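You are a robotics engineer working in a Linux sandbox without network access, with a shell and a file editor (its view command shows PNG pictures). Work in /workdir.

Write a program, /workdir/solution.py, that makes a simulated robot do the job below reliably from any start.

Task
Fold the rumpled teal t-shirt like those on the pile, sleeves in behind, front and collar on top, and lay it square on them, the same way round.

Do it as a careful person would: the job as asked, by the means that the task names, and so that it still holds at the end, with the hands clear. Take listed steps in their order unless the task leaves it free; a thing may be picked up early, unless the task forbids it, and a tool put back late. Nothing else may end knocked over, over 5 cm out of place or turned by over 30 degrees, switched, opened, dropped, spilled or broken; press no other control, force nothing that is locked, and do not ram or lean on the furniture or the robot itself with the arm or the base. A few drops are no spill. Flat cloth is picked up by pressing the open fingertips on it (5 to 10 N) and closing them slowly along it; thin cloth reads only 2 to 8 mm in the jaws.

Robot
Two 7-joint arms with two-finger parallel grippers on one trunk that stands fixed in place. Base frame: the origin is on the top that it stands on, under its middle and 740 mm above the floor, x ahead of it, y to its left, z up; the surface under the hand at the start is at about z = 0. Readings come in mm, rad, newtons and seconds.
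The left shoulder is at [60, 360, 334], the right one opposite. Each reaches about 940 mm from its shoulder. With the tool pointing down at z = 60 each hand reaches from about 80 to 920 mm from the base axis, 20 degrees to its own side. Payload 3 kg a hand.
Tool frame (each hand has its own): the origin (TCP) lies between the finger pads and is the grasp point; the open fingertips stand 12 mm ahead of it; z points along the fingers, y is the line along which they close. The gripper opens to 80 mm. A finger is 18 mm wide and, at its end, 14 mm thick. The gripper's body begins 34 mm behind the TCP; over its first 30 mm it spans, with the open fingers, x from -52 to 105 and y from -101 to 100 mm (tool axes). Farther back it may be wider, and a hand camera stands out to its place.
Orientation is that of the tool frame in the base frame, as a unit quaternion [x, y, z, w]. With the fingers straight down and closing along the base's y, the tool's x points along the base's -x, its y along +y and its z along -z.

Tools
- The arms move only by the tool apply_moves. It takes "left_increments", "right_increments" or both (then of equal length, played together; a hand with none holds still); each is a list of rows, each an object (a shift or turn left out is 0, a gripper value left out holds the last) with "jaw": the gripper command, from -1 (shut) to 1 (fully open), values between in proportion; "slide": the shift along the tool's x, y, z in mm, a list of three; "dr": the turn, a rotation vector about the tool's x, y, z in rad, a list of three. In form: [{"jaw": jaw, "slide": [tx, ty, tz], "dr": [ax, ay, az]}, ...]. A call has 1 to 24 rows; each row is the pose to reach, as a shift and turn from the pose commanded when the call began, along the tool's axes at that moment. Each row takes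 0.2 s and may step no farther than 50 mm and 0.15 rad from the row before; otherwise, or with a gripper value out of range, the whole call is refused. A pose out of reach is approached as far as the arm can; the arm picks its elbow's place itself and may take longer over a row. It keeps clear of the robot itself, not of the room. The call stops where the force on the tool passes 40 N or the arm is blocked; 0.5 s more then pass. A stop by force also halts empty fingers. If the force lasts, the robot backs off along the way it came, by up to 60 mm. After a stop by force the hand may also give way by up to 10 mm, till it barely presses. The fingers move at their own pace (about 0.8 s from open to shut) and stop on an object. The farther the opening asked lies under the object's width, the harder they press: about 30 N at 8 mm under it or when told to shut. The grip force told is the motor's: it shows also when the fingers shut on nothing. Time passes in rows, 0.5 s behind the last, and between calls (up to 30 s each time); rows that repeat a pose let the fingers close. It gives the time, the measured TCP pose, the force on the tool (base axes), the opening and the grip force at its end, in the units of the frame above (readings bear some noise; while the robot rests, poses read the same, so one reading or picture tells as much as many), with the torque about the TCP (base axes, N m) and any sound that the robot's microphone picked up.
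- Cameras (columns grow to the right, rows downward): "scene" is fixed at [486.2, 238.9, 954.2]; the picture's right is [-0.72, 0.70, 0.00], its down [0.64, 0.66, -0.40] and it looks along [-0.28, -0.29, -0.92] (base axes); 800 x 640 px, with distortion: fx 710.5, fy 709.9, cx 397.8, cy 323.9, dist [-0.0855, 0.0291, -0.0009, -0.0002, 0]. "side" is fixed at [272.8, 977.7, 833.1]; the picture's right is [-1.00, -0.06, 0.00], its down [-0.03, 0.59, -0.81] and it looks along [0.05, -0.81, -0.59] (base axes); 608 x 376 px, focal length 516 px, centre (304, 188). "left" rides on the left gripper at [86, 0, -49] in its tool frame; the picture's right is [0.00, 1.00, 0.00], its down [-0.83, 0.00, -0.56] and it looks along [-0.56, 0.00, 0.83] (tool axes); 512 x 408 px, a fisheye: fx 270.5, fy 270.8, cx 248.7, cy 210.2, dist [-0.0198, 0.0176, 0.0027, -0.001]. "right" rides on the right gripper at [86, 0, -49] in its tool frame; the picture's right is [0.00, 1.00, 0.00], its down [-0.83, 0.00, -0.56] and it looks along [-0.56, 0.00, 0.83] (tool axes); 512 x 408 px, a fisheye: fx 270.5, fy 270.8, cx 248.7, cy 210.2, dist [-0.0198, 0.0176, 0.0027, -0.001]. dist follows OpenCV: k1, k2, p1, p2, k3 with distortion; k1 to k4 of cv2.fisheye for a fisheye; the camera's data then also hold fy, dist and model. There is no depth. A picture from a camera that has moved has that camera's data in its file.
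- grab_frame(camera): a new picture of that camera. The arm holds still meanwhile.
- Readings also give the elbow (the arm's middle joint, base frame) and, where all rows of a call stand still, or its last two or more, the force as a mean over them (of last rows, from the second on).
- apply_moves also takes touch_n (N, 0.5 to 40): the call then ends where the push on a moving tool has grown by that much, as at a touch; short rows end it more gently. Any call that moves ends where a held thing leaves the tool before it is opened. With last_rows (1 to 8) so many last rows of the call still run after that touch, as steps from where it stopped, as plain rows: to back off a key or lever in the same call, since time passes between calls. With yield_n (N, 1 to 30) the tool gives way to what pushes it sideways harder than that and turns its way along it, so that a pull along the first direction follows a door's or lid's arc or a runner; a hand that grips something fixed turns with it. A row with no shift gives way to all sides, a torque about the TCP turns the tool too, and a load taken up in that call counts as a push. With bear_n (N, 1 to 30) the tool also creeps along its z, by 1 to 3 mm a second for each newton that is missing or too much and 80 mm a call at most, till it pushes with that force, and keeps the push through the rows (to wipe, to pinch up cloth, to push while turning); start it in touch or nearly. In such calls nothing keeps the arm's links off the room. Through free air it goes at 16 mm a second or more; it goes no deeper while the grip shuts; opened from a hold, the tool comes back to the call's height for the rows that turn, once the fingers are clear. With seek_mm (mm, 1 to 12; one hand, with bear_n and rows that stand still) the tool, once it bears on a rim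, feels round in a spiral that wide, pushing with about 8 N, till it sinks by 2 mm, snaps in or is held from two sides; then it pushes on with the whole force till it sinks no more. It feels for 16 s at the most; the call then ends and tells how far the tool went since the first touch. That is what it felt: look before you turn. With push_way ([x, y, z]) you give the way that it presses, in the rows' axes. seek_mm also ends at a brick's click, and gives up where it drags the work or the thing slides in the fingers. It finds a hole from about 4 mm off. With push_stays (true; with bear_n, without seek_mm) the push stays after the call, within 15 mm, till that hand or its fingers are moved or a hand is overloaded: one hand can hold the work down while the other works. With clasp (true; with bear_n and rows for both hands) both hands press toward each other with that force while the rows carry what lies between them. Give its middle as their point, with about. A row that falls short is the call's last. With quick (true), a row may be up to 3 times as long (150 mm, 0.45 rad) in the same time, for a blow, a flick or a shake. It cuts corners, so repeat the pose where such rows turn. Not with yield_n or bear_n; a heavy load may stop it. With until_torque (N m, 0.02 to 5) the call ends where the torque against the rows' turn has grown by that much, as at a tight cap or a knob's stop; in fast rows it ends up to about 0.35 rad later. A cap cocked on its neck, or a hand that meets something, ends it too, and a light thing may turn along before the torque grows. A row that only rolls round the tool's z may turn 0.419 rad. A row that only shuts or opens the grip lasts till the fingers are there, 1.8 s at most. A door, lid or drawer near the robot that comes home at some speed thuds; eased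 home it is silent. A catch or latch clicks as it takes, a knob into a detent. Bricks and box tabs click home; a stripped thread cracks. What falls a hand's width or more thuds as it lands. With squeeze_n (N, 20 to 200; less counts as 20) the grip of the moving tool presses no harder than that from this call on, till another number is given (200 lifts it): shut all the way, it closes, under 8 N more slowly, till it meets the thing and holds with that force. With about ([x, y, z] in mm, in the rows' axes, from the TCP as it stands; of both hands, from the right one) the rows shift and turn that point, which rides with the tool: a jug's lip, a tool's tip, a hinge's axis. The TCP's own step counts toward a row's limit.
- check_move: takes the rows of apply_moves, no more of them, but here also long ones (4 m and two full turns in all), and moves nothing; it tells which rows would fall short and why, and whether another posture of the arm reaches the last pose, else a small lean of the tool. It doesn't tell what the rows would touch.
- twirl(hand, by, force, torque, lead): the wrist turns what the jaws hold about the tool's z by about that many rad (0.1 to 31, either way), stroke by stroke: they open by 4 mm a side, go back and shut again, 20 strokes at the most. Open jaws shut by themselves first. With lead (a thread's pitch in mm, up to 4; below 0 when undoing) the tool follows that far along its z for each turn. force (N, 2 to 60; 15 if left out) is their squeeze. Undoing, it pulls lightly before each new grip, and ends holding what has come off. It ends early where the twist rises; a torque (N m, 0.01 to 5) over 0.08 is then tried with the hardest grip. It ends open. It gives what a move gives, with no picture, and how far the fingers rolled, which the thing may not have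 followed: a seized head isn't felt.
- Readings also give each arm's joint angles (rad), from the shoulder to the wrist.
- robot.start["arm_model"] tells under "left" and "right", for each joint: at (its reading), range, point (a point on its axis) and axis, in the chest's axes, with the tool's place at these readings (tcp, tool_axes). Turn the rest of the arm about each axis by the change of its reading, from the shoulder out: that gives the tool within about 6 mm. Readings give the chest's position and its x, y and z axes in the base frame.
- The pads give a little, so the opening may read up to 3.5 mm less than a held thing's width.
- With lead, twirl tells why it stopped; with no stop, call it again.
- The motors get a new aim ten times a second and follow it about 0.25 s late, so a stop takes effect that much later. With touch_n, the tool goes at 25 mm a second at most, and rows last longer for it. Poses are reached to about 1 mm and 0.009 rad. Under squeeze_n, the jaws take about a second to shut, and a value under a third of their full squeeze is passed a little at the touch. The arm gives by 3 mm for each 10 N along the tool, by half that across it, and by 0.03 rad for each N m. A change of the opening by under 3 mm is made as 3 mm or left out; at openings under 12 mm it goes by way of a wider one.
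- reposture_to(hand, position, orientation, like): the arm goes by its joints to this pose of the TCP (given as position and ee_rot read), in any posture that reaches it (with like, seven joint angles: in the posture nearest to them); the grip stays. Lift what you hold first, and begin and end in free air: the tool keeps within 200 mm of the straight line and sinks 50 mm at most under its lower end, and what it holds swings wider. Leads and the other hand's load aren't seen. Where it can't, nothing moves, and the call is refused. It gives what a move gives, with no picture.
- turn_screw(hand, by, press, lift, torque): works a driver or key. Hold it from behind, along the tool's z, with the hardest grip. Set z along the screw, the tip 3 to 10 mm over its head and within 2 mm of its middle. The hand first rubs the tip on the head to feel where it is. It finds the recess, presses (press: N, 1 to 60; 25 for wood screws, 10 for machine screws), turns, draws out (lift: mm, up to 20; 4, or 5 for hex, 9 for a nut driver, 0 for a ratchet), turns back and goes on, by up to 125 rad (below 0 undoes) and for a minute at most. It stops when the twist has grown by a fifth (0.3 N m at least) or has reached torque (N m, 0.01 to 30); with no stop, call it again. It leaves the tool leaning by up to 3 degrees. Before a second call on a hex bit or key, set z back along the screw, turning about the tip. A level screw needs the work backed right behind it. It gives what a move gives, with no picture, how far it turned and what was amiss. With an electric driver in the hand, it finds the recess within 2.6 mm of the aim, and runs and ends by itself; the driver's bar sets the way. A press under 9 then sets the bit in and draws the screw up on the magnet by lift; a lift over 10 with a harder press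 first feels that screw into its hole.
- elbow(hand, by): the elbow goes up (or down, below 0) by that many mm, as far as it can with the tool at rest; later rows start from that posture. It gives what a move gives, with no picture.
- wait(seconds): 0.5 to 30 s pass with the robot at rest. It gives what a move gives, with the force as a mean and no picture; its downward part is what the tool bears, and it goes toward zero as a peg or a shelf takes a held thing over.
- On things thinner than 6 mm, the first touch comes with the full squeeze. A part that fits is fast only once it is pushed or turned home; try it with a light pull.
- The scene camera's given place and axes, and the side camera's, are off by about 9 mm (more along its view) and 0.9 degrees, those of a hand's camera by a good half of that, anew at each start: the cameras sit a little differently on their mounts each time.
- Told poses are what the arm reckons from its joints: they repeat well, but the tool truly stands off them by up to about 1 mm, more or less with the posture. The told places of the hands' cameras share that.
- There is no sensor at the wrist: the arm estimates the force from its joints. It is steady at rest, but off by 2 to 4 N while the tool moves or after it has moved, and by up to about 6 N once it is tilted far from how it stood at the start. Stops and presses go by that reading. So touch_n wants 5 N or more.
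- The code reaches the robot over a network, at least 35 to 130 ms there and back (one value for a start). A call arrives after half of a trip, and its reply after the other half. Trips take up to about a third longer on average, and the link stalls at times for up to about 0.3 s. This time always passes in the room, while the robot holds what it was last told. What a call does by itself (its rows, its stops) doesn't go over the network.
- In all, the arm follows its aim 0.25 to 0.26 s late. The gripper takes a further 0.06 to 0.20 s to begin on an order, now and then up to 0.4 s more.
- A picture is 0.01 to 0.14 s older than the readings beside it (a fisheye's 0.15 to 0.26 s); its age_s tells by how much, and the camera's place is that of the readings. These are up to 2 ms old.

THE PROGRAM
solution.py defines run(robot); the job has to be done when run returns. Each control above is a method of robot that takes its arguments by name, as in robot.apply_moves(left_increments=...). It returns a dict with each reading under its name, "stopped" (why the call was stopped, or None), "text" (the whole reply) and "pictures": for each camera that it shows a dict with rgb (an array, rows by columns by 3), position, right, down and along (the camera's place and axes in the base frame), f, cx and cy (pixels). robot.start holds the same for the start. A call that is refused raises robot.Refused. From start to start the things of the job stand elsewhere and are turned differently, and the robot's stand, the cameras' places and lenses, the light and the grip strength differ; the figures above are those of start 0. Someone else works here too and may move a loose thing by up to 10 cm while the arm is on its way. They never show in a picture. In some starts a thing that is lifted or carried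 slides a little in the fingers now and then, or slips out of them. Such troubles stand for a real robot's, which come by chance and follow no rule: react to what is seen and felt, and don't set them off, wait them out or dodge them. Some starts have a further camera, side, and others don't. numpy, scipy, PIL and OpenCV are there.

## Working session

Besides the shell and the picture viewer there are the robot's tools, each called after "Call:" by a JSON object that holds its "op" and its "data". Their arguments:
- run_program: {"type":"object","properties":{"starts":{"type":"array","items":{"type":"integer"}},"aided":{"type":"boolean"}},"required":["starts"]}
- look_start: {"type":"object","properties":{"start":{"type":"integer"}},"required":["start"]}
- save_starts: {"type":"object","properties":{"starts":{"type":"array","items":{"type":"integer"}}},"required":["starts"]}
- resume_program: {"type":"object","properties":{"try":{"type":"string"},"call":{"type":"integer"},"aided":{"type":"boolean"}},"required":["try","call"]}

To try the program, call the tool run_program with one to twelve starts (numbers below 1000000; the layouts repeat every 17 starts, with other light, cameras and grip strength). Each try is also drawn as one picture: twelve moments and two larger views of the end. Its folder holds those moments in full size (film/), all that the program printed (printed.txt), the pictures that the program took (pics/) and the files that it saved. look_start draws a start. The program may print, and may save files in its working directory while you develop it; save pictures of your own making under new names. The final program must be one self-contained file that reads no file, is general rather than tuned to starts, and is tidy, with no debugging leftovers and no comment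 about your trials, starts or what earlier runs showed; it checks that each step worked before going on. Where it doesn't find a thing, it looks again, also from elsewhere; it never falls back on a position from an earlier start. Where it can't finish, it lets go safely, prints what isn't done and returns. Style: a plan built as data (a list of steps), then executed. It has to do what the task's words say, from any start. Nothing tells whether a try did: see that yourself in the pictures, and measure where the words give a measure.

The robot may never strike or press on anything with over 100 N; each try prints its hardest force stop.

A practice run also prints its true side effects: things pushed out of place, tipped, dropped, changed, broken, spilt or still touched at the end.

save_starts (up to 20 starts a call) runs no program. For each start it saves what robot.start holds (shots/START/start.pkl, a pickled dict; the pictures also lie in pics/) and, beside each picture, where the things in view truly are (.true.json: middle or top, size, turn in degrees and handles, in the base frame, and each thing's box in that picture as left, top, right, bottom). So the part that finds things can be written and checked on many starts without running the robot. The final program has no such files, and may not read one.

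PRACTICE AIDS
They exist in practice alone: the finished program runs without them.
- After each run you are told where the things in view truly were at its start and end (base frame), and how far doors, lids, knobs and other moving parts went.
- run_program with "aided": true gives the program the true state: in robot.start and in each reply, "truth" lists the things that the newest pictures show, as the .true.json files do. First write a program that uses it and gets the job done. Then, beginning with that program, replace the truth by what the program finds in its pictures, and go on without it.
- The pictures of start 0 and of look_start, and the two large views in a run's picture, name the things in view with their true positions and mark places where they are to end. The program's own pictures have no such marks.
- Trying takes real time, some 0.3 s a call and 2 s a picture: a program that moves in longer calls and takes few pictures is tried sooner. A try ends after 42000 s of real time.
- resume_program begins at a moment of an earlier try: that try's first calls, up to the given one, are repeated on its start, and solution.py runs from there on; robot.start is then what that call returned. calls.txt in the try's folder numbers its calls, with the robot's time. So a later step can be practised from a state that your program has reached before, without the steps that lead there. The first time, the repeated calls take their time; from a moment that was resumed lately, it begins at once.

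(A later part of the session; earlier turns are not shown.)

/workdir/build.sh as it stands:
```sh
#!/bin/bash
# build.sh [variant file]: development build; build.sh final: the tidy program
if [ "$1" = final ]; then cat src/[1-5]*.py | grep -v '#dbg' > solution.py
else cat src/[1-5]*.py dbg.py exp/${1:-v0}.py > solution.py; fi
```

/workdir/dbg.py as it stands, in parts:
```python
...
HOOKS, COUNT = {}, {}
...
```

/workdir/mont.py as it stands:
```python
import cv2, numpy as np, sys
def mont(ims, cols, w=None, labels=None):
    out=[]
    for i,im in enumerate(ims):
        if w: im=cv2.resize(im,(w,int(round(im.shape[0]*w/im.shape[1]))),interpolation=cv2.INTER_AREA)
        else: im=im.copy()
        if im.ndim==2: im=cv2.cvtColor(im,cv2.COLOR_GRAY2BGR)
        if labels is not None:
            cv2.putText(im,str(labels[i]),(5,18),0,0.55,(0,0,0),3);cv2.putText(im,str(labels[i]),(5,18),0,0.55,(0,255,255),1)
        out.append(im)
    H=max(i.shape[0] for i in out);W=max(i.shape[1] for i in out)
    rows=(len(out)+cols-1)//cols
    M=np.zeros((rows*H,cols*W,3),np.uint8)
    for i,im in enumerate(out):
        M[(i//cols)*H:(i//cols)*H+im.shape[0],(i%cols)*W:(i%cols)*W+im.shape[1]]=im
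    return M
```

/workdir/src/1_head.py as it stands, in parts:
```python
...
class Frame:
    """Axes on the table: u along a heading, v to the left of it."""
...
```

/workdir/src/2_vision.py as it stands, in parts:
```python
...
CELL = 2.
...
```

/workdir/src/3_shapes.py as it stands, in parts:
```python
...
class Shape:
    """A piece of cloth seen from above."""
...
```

View /workdir/tmp/a.png

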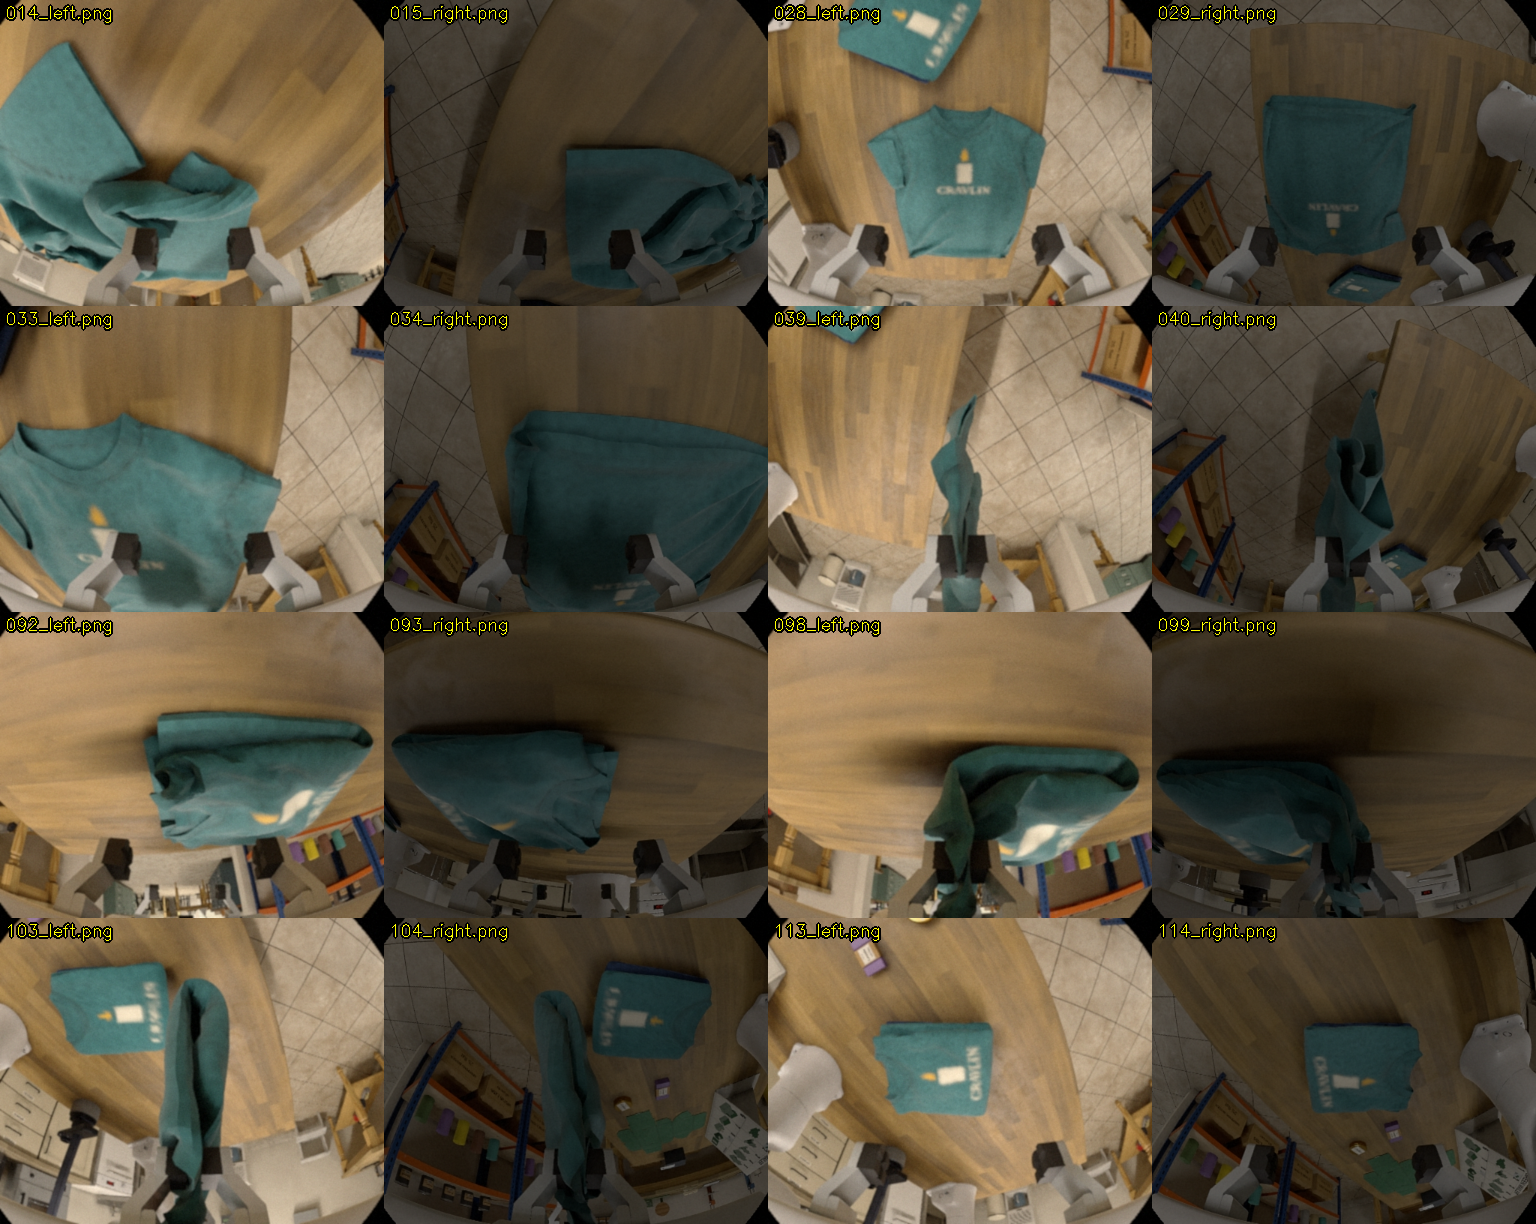

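```bash
cd /workdir && grep -n "pic\|^\[" runs/020_start161/log.txt | cut -c1-60 | head -30; cat t_chk.py vt.py; ls shots | wc -l; python - <<'E'
import cv2,glob,numpy as np
r=[];seen=set()
for f in glob.glob('runs/*/pics/000_left.png')+glob.glob('runs/*/pics/000_right.png')+glob.glob('shots/*/pics/*left.png')+glob.glob('shots/*/pics/*right.png'):
    k=(f.split('/')[1].split('start')[-1],f[-9:])
    if k in seen: continue
    seen.add(k); im=cv2.imread(f)[60:280,100:400]; r.append((np.percentile(im[...,2],75),(im.max(-1)>=254).mean().round(2),k))
r.sort(); print(len(r)); print(r[:12]); print(r[-12:]); print(np.percentile([x[0] for x in r],[5,25,50,75,95]))
E
```

```text
2:  pic 2 left
3:  pic 3 right
4:  pic 5 left
5:  pic 6 right
6:  pic 8 left
7:  pic 9 right
9:[5.9 r56 c11] END survey | l [420, 9, 310] Fz0 o79.9 | r [
13:  pic 13 left
14:  pic 14 right
16:[19.5 r178 c16] pinched | l [376, -158, 14] Fz8 o3.2 | r 
18:[24.3 r314 c18] hang | l [298, 100, 437] Fz-1 o3.2 | r [5
20:[29.0 r433 c20] laid | l [295, -343, 25] Fz1 o3.2 | r [57
22:  pic 24 left
23:  pic 25 right
24:[35.1 r496 c27] END spread_out | l [433, 42, 309] Fz-0 o7
27:  pic 29 left
28:  pic 30 right
30:[42.6 r598 c32] pinched | l [541, 2, 16] Fz9 o3.8 | r [53
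33:  pic 34 left
34:  pic 35 right
35:[47.3 r750 c35] up | l [622, 13, 365] Fz0 o3.8 | r [688, 
37:  pic 40 left
38:  pic 41 right
39:[56.3 r941 c43] END turn_over | l [450, -7, 310] Fz0 o79.
42:  pic 45 left
43:  pic 46 right
45:[63.8 r1042 c48] pinched | l [581, -48, 15] Fz7 o3.5 | r 
47:  pic 53 left
48:  pic 54 right
49:[72.2 r1238 c56] END fold_side | l [442, -14, 310] Fz0 o7
"""confusion table of the checks on recorded views: t_chk.py RUN..."""
from st import *
import st,vt
G=vars(vt); NOTES=[]
G['note']=lambda *a: NOTES.append(a); G['verdict']=lambda:None
for f in sorted(glob.glob('src/[45]*.py')): exec(open(f).read(),G)
class J: pass
for run in sys.argv[1:]:
  for d in dirs(run):
    m,w=cal(d); vs=[loadv(p,80,m) for h in HANDS for p in pics(d,h)[:4]]; j=J(); j.pile=Pile(vs); row=[]
    for tag in ['start','END spread_out','END turn_over','END fold_side','END fold_across']:
        v=vs if tag=='start' else views(d,tag)
        if not v: break
        j.shirt=loose_shirt(v,j.pile); ok=''
        for i,s in enumerate(G['PLAN'][:-1]):
            NOTES.clear()
            try: s.check(j); ok+=str(i)
            except Trouble as t:
                if i==len(row): ok+=f'!({t} {NOTES})'
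        row.append(ok)
    v=views(d,'after END stack'); out=''
    if v:
        NOTES.clear(); out=str(G['lies_square'](v,j.pile))
        out+=' '+str([np.round(x,1) if not isinstance(x,str) else x for x in (NOTES[-1] if NOTES else [])])
    v=views(d,'carried',3)
    if v: NOTES.clear(); j.pile.has_moved(v); out+=' moved '+str(NOTES[-1][1])
    print(d[5:],row,out.replace('np.float64','').replace('np.int64',''))
import glob,json,re,ast,cv2,numpy as np,time,sys
note=lambda *a: print(*a)
for f in sorted(glob.glob('src/[123]*.py')): exec(open(f).read())
from mont import mont
np.set_printoptions(precision=1,suppress=True,linewidth=200)
def loadv(f,opening=80,mounts=None):
    c=json.load(open(f[:-4]+'.json')); c['rgb']=cv2.imread(f)[...,::-1].copy(); h='left' if 'left' in f else 'right'
    return View(c,h,opening,mounts[h] if mounts else np.zeros(6))
def pics(d,h): return sorted(glob.glob(f'{d}/pics/*_{h}.png'))
def truth(k):
    th={}
    for f in glob.glob(f'shots/{k%17}/pics/*.true.json'):
        for t in json.load(open(f))['things']: th[t['name']]=t
    return th
def show(im): return np.ascontiguousarray(im[::-1,::-1])
def colour(views,z=2):
    acc=0;w=1e-6
    for v in views:
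        s=v.sees(GRID,z)*(-v.rays(GRID,z)[...,2]/size(v.rays(GRID,z)))**4; acc=acc+v.sample(v.picture['rgb'],GRID,z)[...,::-1]*s[...,None]; w=w+s
    return (acc/w[...,None]).astype(np.uint8)
def dot(im,p,col=(0,0,255),r=2):
    for q in np.atleast_2d(p):
        a,b=cells(q); cv2.circle(im,(int(round(b)),int(round(a))),r,col,-1)
17
154
[(np.float64(80.0), np.float64(0.0), ('161', 'right.png')), (np.float64(150.0), np.float64(0.0), ('8', '_left.png')), (np.float64(151.0), np.float64(0.0), ('94', '_left.png')), (np.float64(152.0), np.float64(0.0), ('1', 'right.png')), (np.float64(152.0), np.float64(0.0), ('85', '_left.png')), (np.float64(153.0), np.float64(0.0), ('122', 'right.png')), (np.float64(153.0), np.float64(0.0), ('6', 'right.png')), (np.float64(156.0), np.float64(0.0), ('12', 'right.png')), (np.float64(156.0), np.float64(0.0), ('13', '_left.png')), (np.float64(156.0), np.float64(0.0), ('2', '_left.png')), (np.float64(156.0), np.float64(0.0), ('8', 'right.png')), (np.float64(157.0), np.float64(0.0), ('120', '_left.png'))]
[(np.float64(205.0), np.float64(0.0), ('112', 'right.png')), (np.float64(205.0), np.float64(0.0), ('85', 'right.png')), (np.float64(207.0), np.float64(0.01), ('4', '_left.png')), (np.float64(210.0), np.float64(0.0), ('126', 'right.png')), (np.float64(214.0), np.float64(0.0), ('144', '_left.png')), (np.float64(215.0), np.float64(0.0), ('152', 'right.png')), (np.float64(216.0), np.float64(0.01), ('123', '_left.png')), (np.float64(218.0), np.float64(0.0), ('123', 'right.png')), (np.float64(218.0), np.float64(0.0), ('160', 'right.png')), (np.float64(218.0), np.float64(0.0), ('88', '_left.png')), (np.float64(218.0), np.float64(0.0), ('97', '_left.png')), (np.float64(225.0), np.float64(0.02), ('156', 'right.png'))]
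[156.  171.  182.5 193.  211.4]
```

```bash
cd /workdir && grep -A8 "pic 59" runs/020_start161/log.txt | cut -c1-150; grep "pinched" runs/019_start141/log.txt | cut -c1-120
```

```text
  pic 59 right
moved? 0.0
[80.4 r1357 c61] pinched | l [357, -23, 19] Fz6 o0.0 | r [512, -16, 19] Fz8 o3.2 | q [0.4, 0.5, 0.4, 2.3, -1.2, 0.5, 1.9] [0.8, 0.7, -0.2, 2.0, 0.5, 0
[85.5 r1507 c64] pinched | l [357, -31, 19] Fz6 o4.1 | r [512, -16, 19] Fz8 o3.2 | q [0.4, 0.6, 0.4, 2.3, -1.1, 0.5, 1.9] [0.8, 0.7, -0.2, 2.0, 0.5, 0
across 158.612 [426.1 423.2] slide 100
[89.3 r1651 c66] rolled | l [366, -205, 82] Fz0 o3.8 | r [524, -193, 83] Fz1 o3.0 | q [0.6, 0.7, 0.5, 1.9, -0.9, 0.8, 1.8] [0.7, 0.5, -0.4, 2.1, 0.3, 
   own [[480, -306, 11], [407, -301, 16], [486, -171, 22], [438, -145, 5]] neck [441, -168, 77] top 94.0
  pic 67 left
  pic 68 right
[17.1 r185 c16] pinched | l [372, -144, 14] Fz6 o4.0 | r [564, -294, 15] Fz4 o3.6 | q [1.0, 0.7, 0.0, 2.1, -0.1, 0.4, 0.
[38.1 r527 c32] pinched | l [528, 8, 15] Fz9 o7.2 | r [529, -325, 15] Fz8 o3.6 | q [0.4, 0.7, 0.3, 2.0, -0.5, 0.6, -0.6]
[58.3 r937 c48] pinched | l [579, -30, 15] Fz7 o2.4 | r [574, -353, 14] Fz8 o3.0 | q [0.5, 0.8, 0.2, 1.7, -0.3, 0.7, -0.
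[74.4 r1234 c61] pinched | l [362, 2, 18] Fz7 o4.0 | r [516, 5, 18] Fz7 o3.6 | q [0.4, 0.5, 0.4, 2.4, -1.2, 0.5, 1.9] [1
[95.3 r1709 c79] pinched | l [383, -293, 18] Fz10 o12.4 | r [520, -290, 18] Fz10 o8.0 | q [0.8, 1.1, 0.5, 1.3, -0.9, 1.0
```

Call:
{"op": "save_starts", "data": {"starts": [1000,1001,1002,1003,1004,1005,1006,1007,1008,1009,1010,1011,1012,1013,1014,1015,1016,1017,1018,1019]}}

```text
shots/1000: start.pkl, pics/000_scene.true.json, pics/000_right.true.json, pics/000_left.true.json, pics/000_side.true.json
shots/1001: start.pkl, pics/000_scene.true.json, pics/000_right.true.json, pics/000_left.true.json, pics/000_side.true.json
shots/1002: start.pkl, pics/000_scene.true.json, pics/000_right.true.json, pics/000_left.true.json, pics/000_side.true.json
shots/1003: start.pkl, pics/000_scene.true.json, pics/000_right.true.json, pics/000_left.true.json, pics/000_side.true.json
shots/1004: start.pkl, pics/000_scene.true.json, pics/000_right.true.json, pics/000_left.true.json, pics/000_side.true.json
shots/1005: start.pkl, pics/000_scene.true.json, pics/000_right.true.json, pics/000_left.true.json, pics/000_side.true.json
shots/1006: start.pkl, pics/000_scene.true.json, pics/000_right.true.json, pics/000_left.true.json, pics/000_side.true.json
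shots/1007: start.pkl, pics/000_scene.true.json, pics/000_right.true.json, pics/000_left.true.json, pics/000_side.true.json
shots/1008: start.pkl, pics/000_scene.true.json, pics/000_right.true.json, pics/000_left.true.json, pics/000_side.true.json
shots/1009: start.pkl, pics/000_scene.true.json, pics/000_right.true.json, pics/000_left.true.json, pics/000_side.true.json
shots/1010: start.pkl, pics/000_scene.true.json, pics/000_right.true.json, pics/000_left.true.json, pics/000_side.true.json
shots/1011: start.pkl, pics/000_scene.true.json, pics/000_right.true.json, pics/000_left.true.json, pics/000_side.true.json
shots/1012: start.pkl, pics/000_scene.true.json, pics/000_right.true.json, pics/000_left.true.json, pics/000_side.true.json
shots/1013: start.pkl, pics/000_scene.true.json, pics/000_right.true.json, pics/000_left.true.json, pics/000_side.true.json
shots/1014: start.pkl, pics/000_scene.true.json, pics/000_right.true.json, pics/000_left.true.json, pics/000_side.true.json
shots/1015: start.pkl, pics/000_scene.true.json, pics/000_right.true.json, pics/000_left.true.json, pics/000_side.true.json
shots/1016: start.pkl, pics/000_scene.true.json, pics/000_right.true.json, pics/000_left.true.json, pics/000_side.true.json
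shots/1017: start.pkl, pics/000_scene.true.json, pics/000_right.true.json, pics/000_left.true.json, pics/000_side.true.json
shots/1018: start.pkl, pics/000_scene.true.json, pics/000_right.true.json, pics/000_left.true.json, pics/000_side.true.json
shots/1019: start.pkl, pics/000_scene.true.json, pics/000_right.true.json, pics/000_left.true.json, pics/000_side.true.json
```

Call:
{"op": "save_starts", "data": {"starts": [1020,1021,1022,1023,1024,1025,1026,1027,1028,1029,1030,1031,1032,1033,1034,1035,1036,1037,1038,1039]}}

```text
shots/1020: start.pkl, pics/000_scene.true.json, pics/000_right.true.json, pics/000_left.true.json, pics/000_side.true.json
shots/1021: start.pkl, pics/000_scene.true.json, pics/000_right.true.json, pics/000_left.true.json, pics/000_side.true.json
shots/1022: start.pkl, pics/000_scene.true.json, pics/000_right.true.json, pics/000_left.true.json, pics/000_side.true.json
shots/1023: start.pkl, pics/000_scene.true.json, pics/000_right.true.json, pics/000_left.true.json, pics/000_side.true.json
shots/1024: start.pkl, pics/000_scene.true.json, pics/000_right.true.json, pics/000_left.true.json, pics/000_side.true.json
shots/1025: start.pkl, pics/000_scene.true.json, pics/000_right.true.json, pics/000_left.true.json, pics/000_side.true.json
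shots/1026: start.pkl, pics/000_scene.true.json, pics/000_right.true.json, pics/000_left.true.json, pics/000_side.true.json
shots/1027: start.pkl, pics/000_scene.true.json, pics/000_right.true.json, pics/000_left.true.json, pics/000_side.true.json
shots/1028: start.pkl, pics/000_scene.true.json, pics/000_right.true.json, pics/000_left.true.json, pics/000_side.true.json
shots/1029: start.pkl, pics/000_scene.true.json, pics/000_right.true.json, pics/000_left.true.json, pics/000_side.true.json
shots/1030: start.pkl, pics/000_scene.true.json, pics/000_right.true.json, pics/000_left.true.json, pics/000_side.true.json
shots/1031: start.pkl, pics/000_scene.true.json, pics/000_right.true.json, pics/000_left.true.json, pics/000_side.true.json
shots/1032: start.pkl, pics/000_scene.true.json, pics/000_right.true.json, pics/000_left.true.json, pics/000_side.true.json
shots/1033: start.pkl, pics/000_scene.true.json, pics/000_right.true.json, pics/000_left.true.json, pics/000_side.true.json
shots/1034: start.pkl, pics/000_scene.true.json, pics/000_right.true.json, pics/000_left.true.json, pics/000_side.true.json
shots/1035: start.pkl, pics/000_scene.true.json, pics/000_right.true.json, pics/000_left.true.json, pics/000_side.true.json
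shots/1036: start.pkl, pics/000_scene.true.json, pics/000_right.true.json, pics/000_left.true.json, pics/000_side.true.json
shots/1037: start.pkl, pics/000_scene.true.json, pics/000_right.true.json, pics/000_left.true.json, pics/000_side.true.json
shots/1038: start.pkl, pics/000_scene.true.json, pics/000_right.true.json, pics/000_left.true.json, pics/000_side.true.json
shots/1039: start.pkl, pics/000_scene.true.json, pics/000_right.true.json, pics/000_left.true.json, pics/000_side.true.json
```

Call:
{"op": "save_starts", "data": {"starts": [1040,1041,1042,1043,1044,1045,1046,1047,1048,1049,1050,1051,1052,1053,1054,1055,1056,1057,1058,1059]}}

```text
shots/1040: start.pkl, pics/000_scene.true.json, pics/000_right.true.json, pics/000_left.true.json, pics/000_side.true.json
shots/1041: start.pkl, pics/000_scene.true.json, pics/000_right.true.json, pics/000_left.true.json, pics/000_side.true.json
shots/1042: start.pkl, pics/000_scene.true.json, pics/000_right.true.json, pics/000_left.true.json, pics/000_side.true.json
shots/1043: start.pkl, pics/000_scene.true.json, pics/000_right.true.json, pics/000_left.true.json, pics/000_side.true.json
shots/1044: start.pkl, pics/000_scene.true.json, pics/000_right.true.json, pics/000_left.true.json, pics/000_side.true.json
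shots/1045: start.pkl, pics/000_scene.true.json, pics/000_right.true.json, pics/000_left.true.json, pics/000_side.true.json
shots/1046: start.pkl, pics/000_scene.true.json, pics/000_right.true.json, pics/000_left.true.json, pics/000_side.true.json
shots/1047: start.pkl, pics/000_scene.true.json, pics/000_right.true.json, pics/000_left.true.json, pics/000_side.true.json
shots/1048: start.pkl, pics/000_scene.true.json, pics/000_right.true.json, pics/000_left.true.json, pics/000_side.true.json
shots/1049: start.pkl, pics/000_scene.true.json, pics/000_right.true.json, pics/000_left.true.json, pics/000_side.true.json
shots/1050: start.pkl, pics/000_scene.true.json, pics/000_right.true.json, pics/000_left.true.json, pics/000_side.true.json
shots/1051: start.pkl, pics/000_scene.true.json, pics/000_right.true.json, pics/000_left.true.json, pics/000_side.true.json
shots/1052: start.pkl, pics/000_scene.true.json, pics/000_right.true.json, pics/000_left.true.json, pics/000_side.true.json
shots/1053: start.pkl, pics/000_scene.true.json, pics/000_right.true.json, pics/000_left.true.json, pics/000_side.true.json
shots/1054: start.pkl, pics/000_scene.true.json, pics/000_right.true.json, pics/000_left.true.json, pics/000_side.true.json
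shots/1055: start.pkl, pics/000_scene.true.json, pics/000_right.true.json, pics/000_left.true.json, pics/000_side.true.json
shots/1056: start.pkl, pics/000_scene.true.json, pics/000_right.true.json, pics/000_left.true.json, pics/000_side.true.json
shots/1057: start.pkl, pics/000_scene.true.json, pics/000_right.true.json, pics/000_left.true.json, pics/000_side.true.json
shots/1058: start.pkl, pics/000_scene.true.json, pics/000_right.true.json, pics/000_left.true.json, pics/000_side.true.json
shots/1059: start.pkl, pics/000_scene.true.json, pics/000_right.true.json, pics/000_left.true.json, pics/000_side.true.json
```

Call:
{"op": "save_starts", "data": {"starts": [1060,1061,1062,1063,1064,1065,1066,1067,1068,1069,1070,1071,1072,1073,1074,1075,1076,1077,1078,1079]}}

```text
shots/1060: start.pkl, pics/000_scene.true.json, pics/000_right.true.json, pics/000_left.true.json, pics/000_side.true.json
shots/1061: start.pkl, pics/000_scene.true.json, pics/000_right.true.json, pics/000_left.true.json, pics/000_side.true.json
shots/1062: start.pkl, pics/000_scene.true.json, pics/000_right.true.json, pics/000_left.true.json, pics/000_side.true.json
shots/1063: start.pkl, pics/000_scene.true.json, pics/000_right.true.json, pics/000_left.true.json, pics/000_side.true.json
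shots/1064: start.pkl, pics/000_scene.true.json, pics/000_right.true.json, pics/000_left.true.json, pics/000_side.true.json
shots/1065: start.pkl, pics/000_scene.true.json, pics/000_right.true.json, pics/000_left.true.json, pics/000_side.true.json
shots/1066: start.pkl, pics/000_scene.true.json, pics/000_right.true.json, pics/000_left.true.json, pics/000_side.true.json
shots/1067: start.pkl, pics/000_scene.true.json, pics/000_right.true.json, pics/000_left.true.json, pics/000_side.true.json
shots/1068: start.pkl, pics/000_scene.true.json, pics/000_right.true.json, pics/000_left.true.json, pics/000_side.true.json
shots/1069: start.pkl, pics/000_scene.true.json, pics/000_right.true.json, pics/000_left.true.json, pics/000_side.true.json
shots/1070: start.pkl, pics/000_scene.true.json, pics/000_right.true.json, pics/000_left.true.json, pics/000_side.true.json
shots/1071: start.pkl, pics/000_scene.true.json, pics/000_right.true.json, pics/000_left.true.json, pics/000_side.true.json
shots/1072: start.pkl, pics/000_scene.true.json, pics/000_right.true.json, pics/000_left.true.json, pics/000_side.true.json
shots/1073: start.pkl, pics/000_scene.true.json, pics/000_right.true.json, pics/000_left.true.json, pics/000_side.true.json
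shots/1074: start.pkl, pics/000_scene.true.json, pics/000_right.true.json, pics/000_left.true.json, pics/000_side.true.json
shots/1075: start.pkl, pics/000_scene.true.json, pics/000_right.true.json, pics/000_left.true.json, pics/000_side.true.json
shots/1076: start.pkl, pics/000_scene.true.json, pics/000_right.true.json, pics/000_left.true.json, pics/000_side.true.json
shots/1077: start.pkl, pics/000_scene.true.json, pics/000_right.true.json, pics/000_left.true.json, pics/000_side.true.json
shots/1078: start.pkl, pics/000_scene.true.json, pics/000_right.true.json, pics/000_left.true.json, pics/000_side.true.json
shots/1079: start.pkl, pics/000_scene.true.json, pics/000_right.true.json, pics/000_left.true.json, pics/000_side.true.json
```

Call:
{"op": "save_starts", "data": {"starts": [1080,1081,1082,1083,1084,1085,1086,1087,1088,1089,1090,1091,1092,1093,1094,1095,1096,1097,1098,1099]}}

```text
shots/1080: start.pkl, pics/000_scene.true.json, pics/000_right.true.json, pics/000_left.true.json, pics/000_side.true.json
shots/1081: start.pkl, pics/000_scene.true.json, pics/000_right.true.json, pics/000_left.true.json, pics/000_side.true.json
shots/1082: start.pkl, pics/000_scene.true.json, pics/000_right.true.json, pics/000_left.true.json, pics/000_side.true.json
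shots/1083: start.pkl, pics/000_scene.true.json, pics/000_right.true.json, pics/000_left.true.json, pics/000_side.true.json
shots/1084: start.pkl, pics/000_scene.true.json, pics/000_right.true.json, pics/000_left.true.json, pics/000_side.true.json
shots/1085: start.pkl, pics/000_scene.true.json, pics/000_right.true.json, pics/000_left.true.json, pics/000_side.true.json
shots/1086: start.pkl, pics/000_scene.true.json, pics/000_right.true.json, pics/000_left.true.json, pics/000_side.true.json
shots/1087: start.pkl, pics/000_scene.true.json, pics/000_right.true.json, pics/000_left.true.json, pics/000_side.true.json
shots/1088: start.pkl, pics/000_scene.true.json, pics/000_right.true.json, pics/000_left.true.json, pics/000_side.true.json
shots/1089: start.pkl, pics/000_scene.true.json, pics/000_right.true.json, pics/000_left.true.json, pics/000_side.true.json
shots/1090: start.pkl, pics/000_scene.true.json, pics/000_right.true.json, pics/000_left.true.json, pics/000_side.true.json
shots/1091: start.pkl, pics/000_scene.true.json, pics/000_right.true.json, pics/000_left.true.json, pics/000_side.true.json
shots/1092: start.pkl, pics/000_scene.true.json, pics/000_right.true.json, pics/000_left.true.json, pics/000_side.true.json
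shots/1093: start.pkl, pics/000_scene.true.json, pics/000_right.true.json, pics/000_left.true.json, pics/000_side.true.json
shots/1094: start.pkl, pics/000_scene.true.json, pics/000_right.true.json, pics/000_left.true.json, pics/000_side.true.json
shots/1095: start.pkl, pics/000_scene.true.json, pics/000_right.true.json, pics/000_left.true.json, pics/000_side.true.json
shots/1096: start.pkl, pics/000_scene.true.json, pics/000_right.true.json, pics/000_left.true.json, pics/000_side.true.json
shots/1097: start.pkl, pics/000_scene.true.json, pics/000_right.true.json, pics/000_left.true.json, pics/000_side.true.json
shots/1098: start.pkl, pics/000_scene.true.json, pics/000_right.true.json, pics/000_left.true.json, pics/000_side.true.json
shots/1099: start.pkl, pics/000_scene.true.json, pics/000_right.true.json, pics/000_left.true.json, pics/000_side.true.json
```

Call:
{"op": "save_starts", "data": {"starts": [1100,1101,1102,1103,1104,1105,1106,1107,1108,1109,1110,1111,1112,1113,1114,1115,1116,1117,1118,1119]}}

```text
shots/1100: start.pkl, pics/000_scene.true.json, pics/000_right.true.json, pics/000_left.true.json, pics/000_side.true.json
shots/1101: start.pkl, pics/000_scene.true.json, pics/000_right.true.json, pics/000_left.true.json, pics/000_side.true.json
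shots/1102: start.pkl, pics/000_scene.true.json, pics/000_right.true.json, pics/000_left.true.json, pics/000_side.true.json
shots/1103: start.pkl, pics/000_scene.true.json, pics/000_right.true.json, pics/000_left.true.json, pics/000_side.true.json
shots/1104: start.pkl, pics/000_scene.true.json, pics/000_right.true.json, pics/000_left.true.json, pics/000_side.true.json
shots/1105: start.pkl, pics/000_scene.true.json, pics/000_right.true.json, pics/000_left.true.json, pics/000_side.true.json
shots/1106: start.pkl, pics/000_scene.true.json, pics/000_right.true.json, pics/000_left.true.json, pics/000_side.true.json
shots/1107: start.pkl, pics/000_scene.true.json, pics/000_right.true.json, pics/000_left.true.json, pics/000_side.true.json
shots/1108: start.pkl, pics/000_scene.true.json, pics/000_right.true.json, pics/000_left.true.json, pics/000_side.true.json
shots/1109: start.pkl, pics/000_scene.true.json, pics/000_right.true.json, pics/000_left.true.json, pics/000_side.true.json
shots/1110: start.pkl, pics/000_scene.true.json, pics/000_right.true.json, pics/000_left.true.json, pics/000_side.true.json
shots/1111: start.pkl, pics/000_scene.true.json, pics/000_right.true.json, pics/000_left.true.json, pics/000_side.true.json
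shots/1112: start.pkl, pics/000_scene.true.json, pics/000_right.true.json, pics/000_left.true.json, pics/000_side.true.json
shots/1113: start.pkl, pics/000_scene.true.json, pics/000_right.true.json, pics/000_left.true.json, pics/000_side.true.json
shots/1114: start.pkl, pics/000_scene.true.json, pics/000_right.true.json, pics/000_left.true.json, pics/000_side.true.json
shots/1115: start.pkl, pics/000_scene.true.json, pics/000_right.true.json, pics/000_left.true.json, pics/000_side.true.json
shots/1116: start.pkl, pics/000_scene.true.json, pics/000_right.true.json, pics/000_left.true.json, pics/000_side.true.json
shots/1117: start.pkl, pics/000_scene.true.json, pics/000_right.true.json, pics/000_left.true.json, pics/000_side.true.json
shots/1118: start.pkl, pics/000_scene.true.json, pics/000_right.true.json, pics/000_left.true.json, pics/000_side.true.json
shots/1119: start.pkl, pics/000_scene.true.json, pics/000_right.true.json, pics/000_left.true.json, pics/000_side.true.json
```

```bash
cd /workdir && cat > expo.py <<'E'
"""expo.py: exposure, tint, sharpness and grain of the hand cameras over all saved starts"""
import cv2,glob,numpy as np
from mont import mont
r=[]
for f in sorted(glob.glob('shots/1???/pics/*left.png')+glob.glob('shots/1???/pics/*right.png')):
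    im=cv2.imread(f); c=im[60:280,100:400]; g=cv2.cvtColor(c,cv2.COLOR_BGR2GRAY).astype(np.float32)
    palm=im[398:406,220:290].reshape(-1,3).mean(0)
    noise=np.median(np.abs(g-cv2.GaussianBlur(g,(0,0),1)))/g.mean()
    r.append((np.percentile(c[...,2],75),(c.max(-1)>=254).mean(),np.log(palm[2]/palm[1]),np.log(palm[0]/palm[1]),noise*100,f))
A=np.array([x[:5] for x in r]); print(len(r)); np.set_printoptions(precision=2,suppress=True)
print(np.percentile(A,[0,1,5,50,95,99,100],axis=0))
pick=[]
for k,n in ((0,3),(2,1),(3,1),(4,1)):
    o=np.argsort(A[:,k]); pick+=list(o[:n])+list(o[-n:])
for i in pick: print(r[i][5],A[i])
cv2.imwrite('tmp/a.png',mont([cv2.resize(cv2.imread(r[i][5]),(384,306)) for i in pick],4,None,[r[i][5].split('/')[1]+r[i][5][-9:-4] for i in pick]))
E
python expo.py
```

```text
240
[[131.     0.    -0.04  -0.27   0.36]
 [139.39   0.    -0.01  -0.26   0.43]
 [154.95   0.     0.02  -0.24   0.48]
 [181.     0.     0.09  -0.17   0.71]
 [212.05   0.     0.15  -0.05   1.02]
 [224.22   0.03   0.18  -0.01   1.15]
 [240.     0.07   0.21  -0.     1.42]]
shots/1060/pics/000_left.png [131.     0.     0.06  -0.13   0.89]
shots/1070/pics/000_right.png [133.     0.     0.14  -0.22   0.84]
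shots/1007/pics/000_right.png [139.     0.     0.08  -0.09   1.42]
shots/1035/pics/000_right.png [225.     0.03   0.09  -0.13   0.39]
shots/1118/pics/000_right.png [231.     0.06   0.12  -0.2    0.85]
shots/1104/pics/000_left.png [240.     0.07   0.13  -0.16   0.53]
shots/1008/pics/000_right.png [154.     0.    -0.04  -0.04   0.88]
shots/1031/pics/000_left.png [199.     0.     0.21  -0.23   0.72]
shots/1063/pics/000_right.png [185.     0.     0.16  -0.27   0.85]
shots/1073/pics/000_left.png [207.     0.    -0.01  -0.     0.5 ]
shots/1006/pics/000_left.png [222.     0.     0.09  -0.13   0.36]
shots/1007/pics/000_right.png [139.     0.     0.08  -0.09   1.42]
```

View /workdir/tmp/a.png

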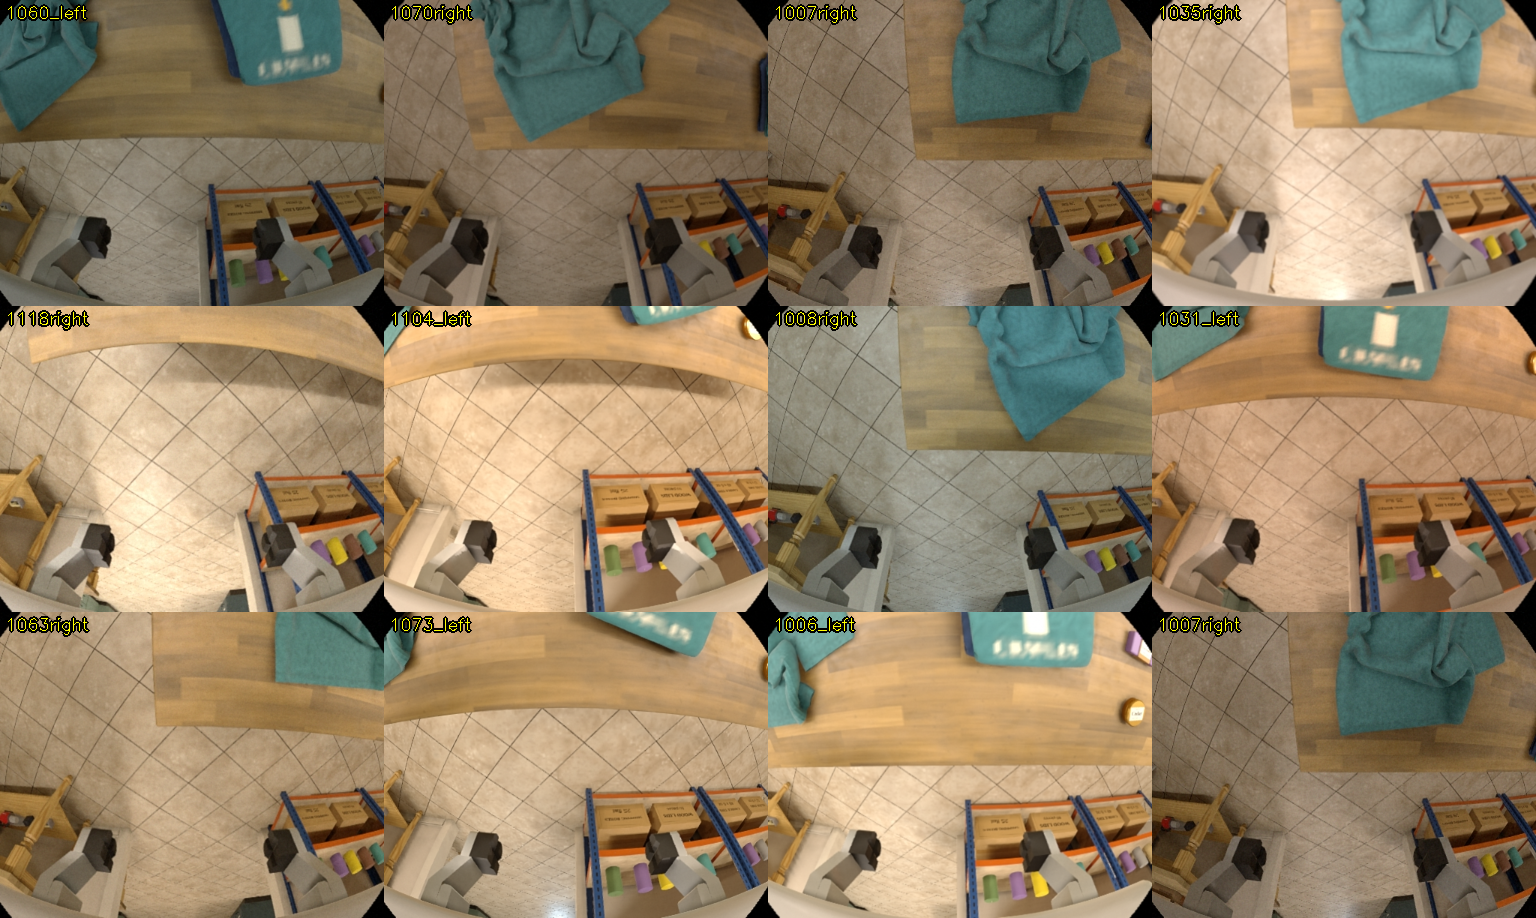

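```bash
cd /workdir && diff -r src tmp/src018 && echo same && python -c "
for s in (1104,1118,1006,1008,1031,1007,1060,1070,1035,1063,1073,1014): print(s,s%17,end='; ')"; ls runs | tail -3
```

```text
same
1104 16; 1118 13; 1006 3; 1008 5; 1031 11; 1007 4; 1060 6; 1070 16; 1035 15; 1063 9; 1073 2; 1014 11; 020_start167
020_start168
020_start169
```

```bash
cd /workdir && cat > exp/v7.py <<'E'


def rolled(shape, by):
    n = tuple(int(b / CELL) for b in by)
    new = Shape(np.roll(shape.mask, n, (0, 1))); new.printed = np.roll(shape.printed, n, (0, 1))
    return new


def wrong_shirt(by):
    def do(): JOB.shirt = rolled(JOB.shirt, by)
    return do


def wrong_pile(by):
    def do():
        p = JOB.pile; p.shape = rolled(p.shape, by); p.frame = Frame(p.frame.origin + by, p.frame.degrees)
    return do


def fake(cls, counts):
    real, n = cls.has_moved, [0]

    def has_moved(self, *a):
        n[0] += 1
        return real(self, *a) or n[0] in counts
    cls.has_moved = has_moved


def VARIANTS(k):
    if k == 5: fake(Shape, (1, 3, 5, 7, 9))
    if k == 4: HOOKS[('END survey', 1)] = wrong_shirt((-40, 50)); HOOKS[('END turn_over', 1)] = wrong_shirt((-30, 40))
    if k == 6: HOOKS[('END spread_out', 1)] = wrong_shirt((-20, 60)); HOOKS[('END fold_side', 1)] = wrong_shirt((30, -30))
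    if k == 2: HOOKS[('END fold_across', 1)] = wrong_shirt((0, 50))
    if k == 7: HOOKS[('END fold_across', 1)] = wrong_pile((60, -60))
    if k == 10: HOOKS[('END fold_across', 1)] = wrong_pile((0, 50))
    if k == 9: HOOKS[('END survey', 1)] = wrong_pile((30, 70))
    return {}
E
./build.sh v7; python mock.py 5 4 6 2 7 10 9 | cut -c1-110
```

```text
Setback in "spread the shirt out, front up": the shirt has been moved.
Setback in "turn it over with one side folded in": the shirt has been moved.
Setback in "fold the other side in": the shirt has been moved.
Setback in "fold the collar half over the hem half": the shirt has been moved.
Setback in "lay it square on the pile": the shirt has been moved.
The shirt lies folded on the pile.
5 t 145 stage 5 (42, [0.0, 0.0, -22.0, 223.0, 89.0], [[356.0, 10.0, 81.0], [506.0, 18.0, 81.0]]) (43, [0.0, 0.
Setback in "spread the shirt out, front up": the shirt has been moved.
Setback in "fold the other side in": the shirt has been moved.
The shirt lies folded on the pile.
4 t 116 stage 5 (37, [0.0, 0.0, -18.0, 224.0, 89.0], [[356.0, -14.0, 81.0], [506.0, -7.0, 81.0]]) (38, [0.0, 0
Setback in "turn it over with one side folded in": the shirt has been moved.
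Setback in "fold the collar half over the hem half": the shirt has been moved.
The shirt lies folded on the pile.
6 t 116 stage 5 (32, [0.0, 0.0, -6.0, 216.0, 89.0], [[372.0, -48.0, 81.0], [523.0, -41.0, 81.0]]) (33, [0.0, 0
Setback in "lay it square on the pile": the shirt has been moved.
The shirt lies folded on the pile.
2 t 111 stage 5 (9, [0.0, 0.0, 52.0, 362.0, 5.0], [[276.0, -470.0, 50.0], [542.0, -470.0, 50.0]]) (27, [0.0, 0
The shirt lies folded on the pile.
7 t 99 stage 5 (27, [0.0, 0.0, -28.0, 186.0, 89.0], [[342.0, 52.0, 81.0], [493.0, 60.0, 81.0]]) (28, [0.0, 0.0
The shirt lies folded on the pile.
10 t 100 stage 5 (27, [0.0, 0.0, -12.0, 230.0, 89.0], [[356.0, -39.0, 81.0], [506.0, -32.0, 81.0]]) (28, [0.0,
Setback in "spread the shirt out, front up": the shirt has been moved.
The shirt lies folded on the pile.
9 t 107 stage 5 (32, [0.0, 0.0, -19.0, 212.0, 89.0], [[342.0, -18.0, 81.0], [493.0, -11.0, 81.0]]) (33, [0.0, 
```

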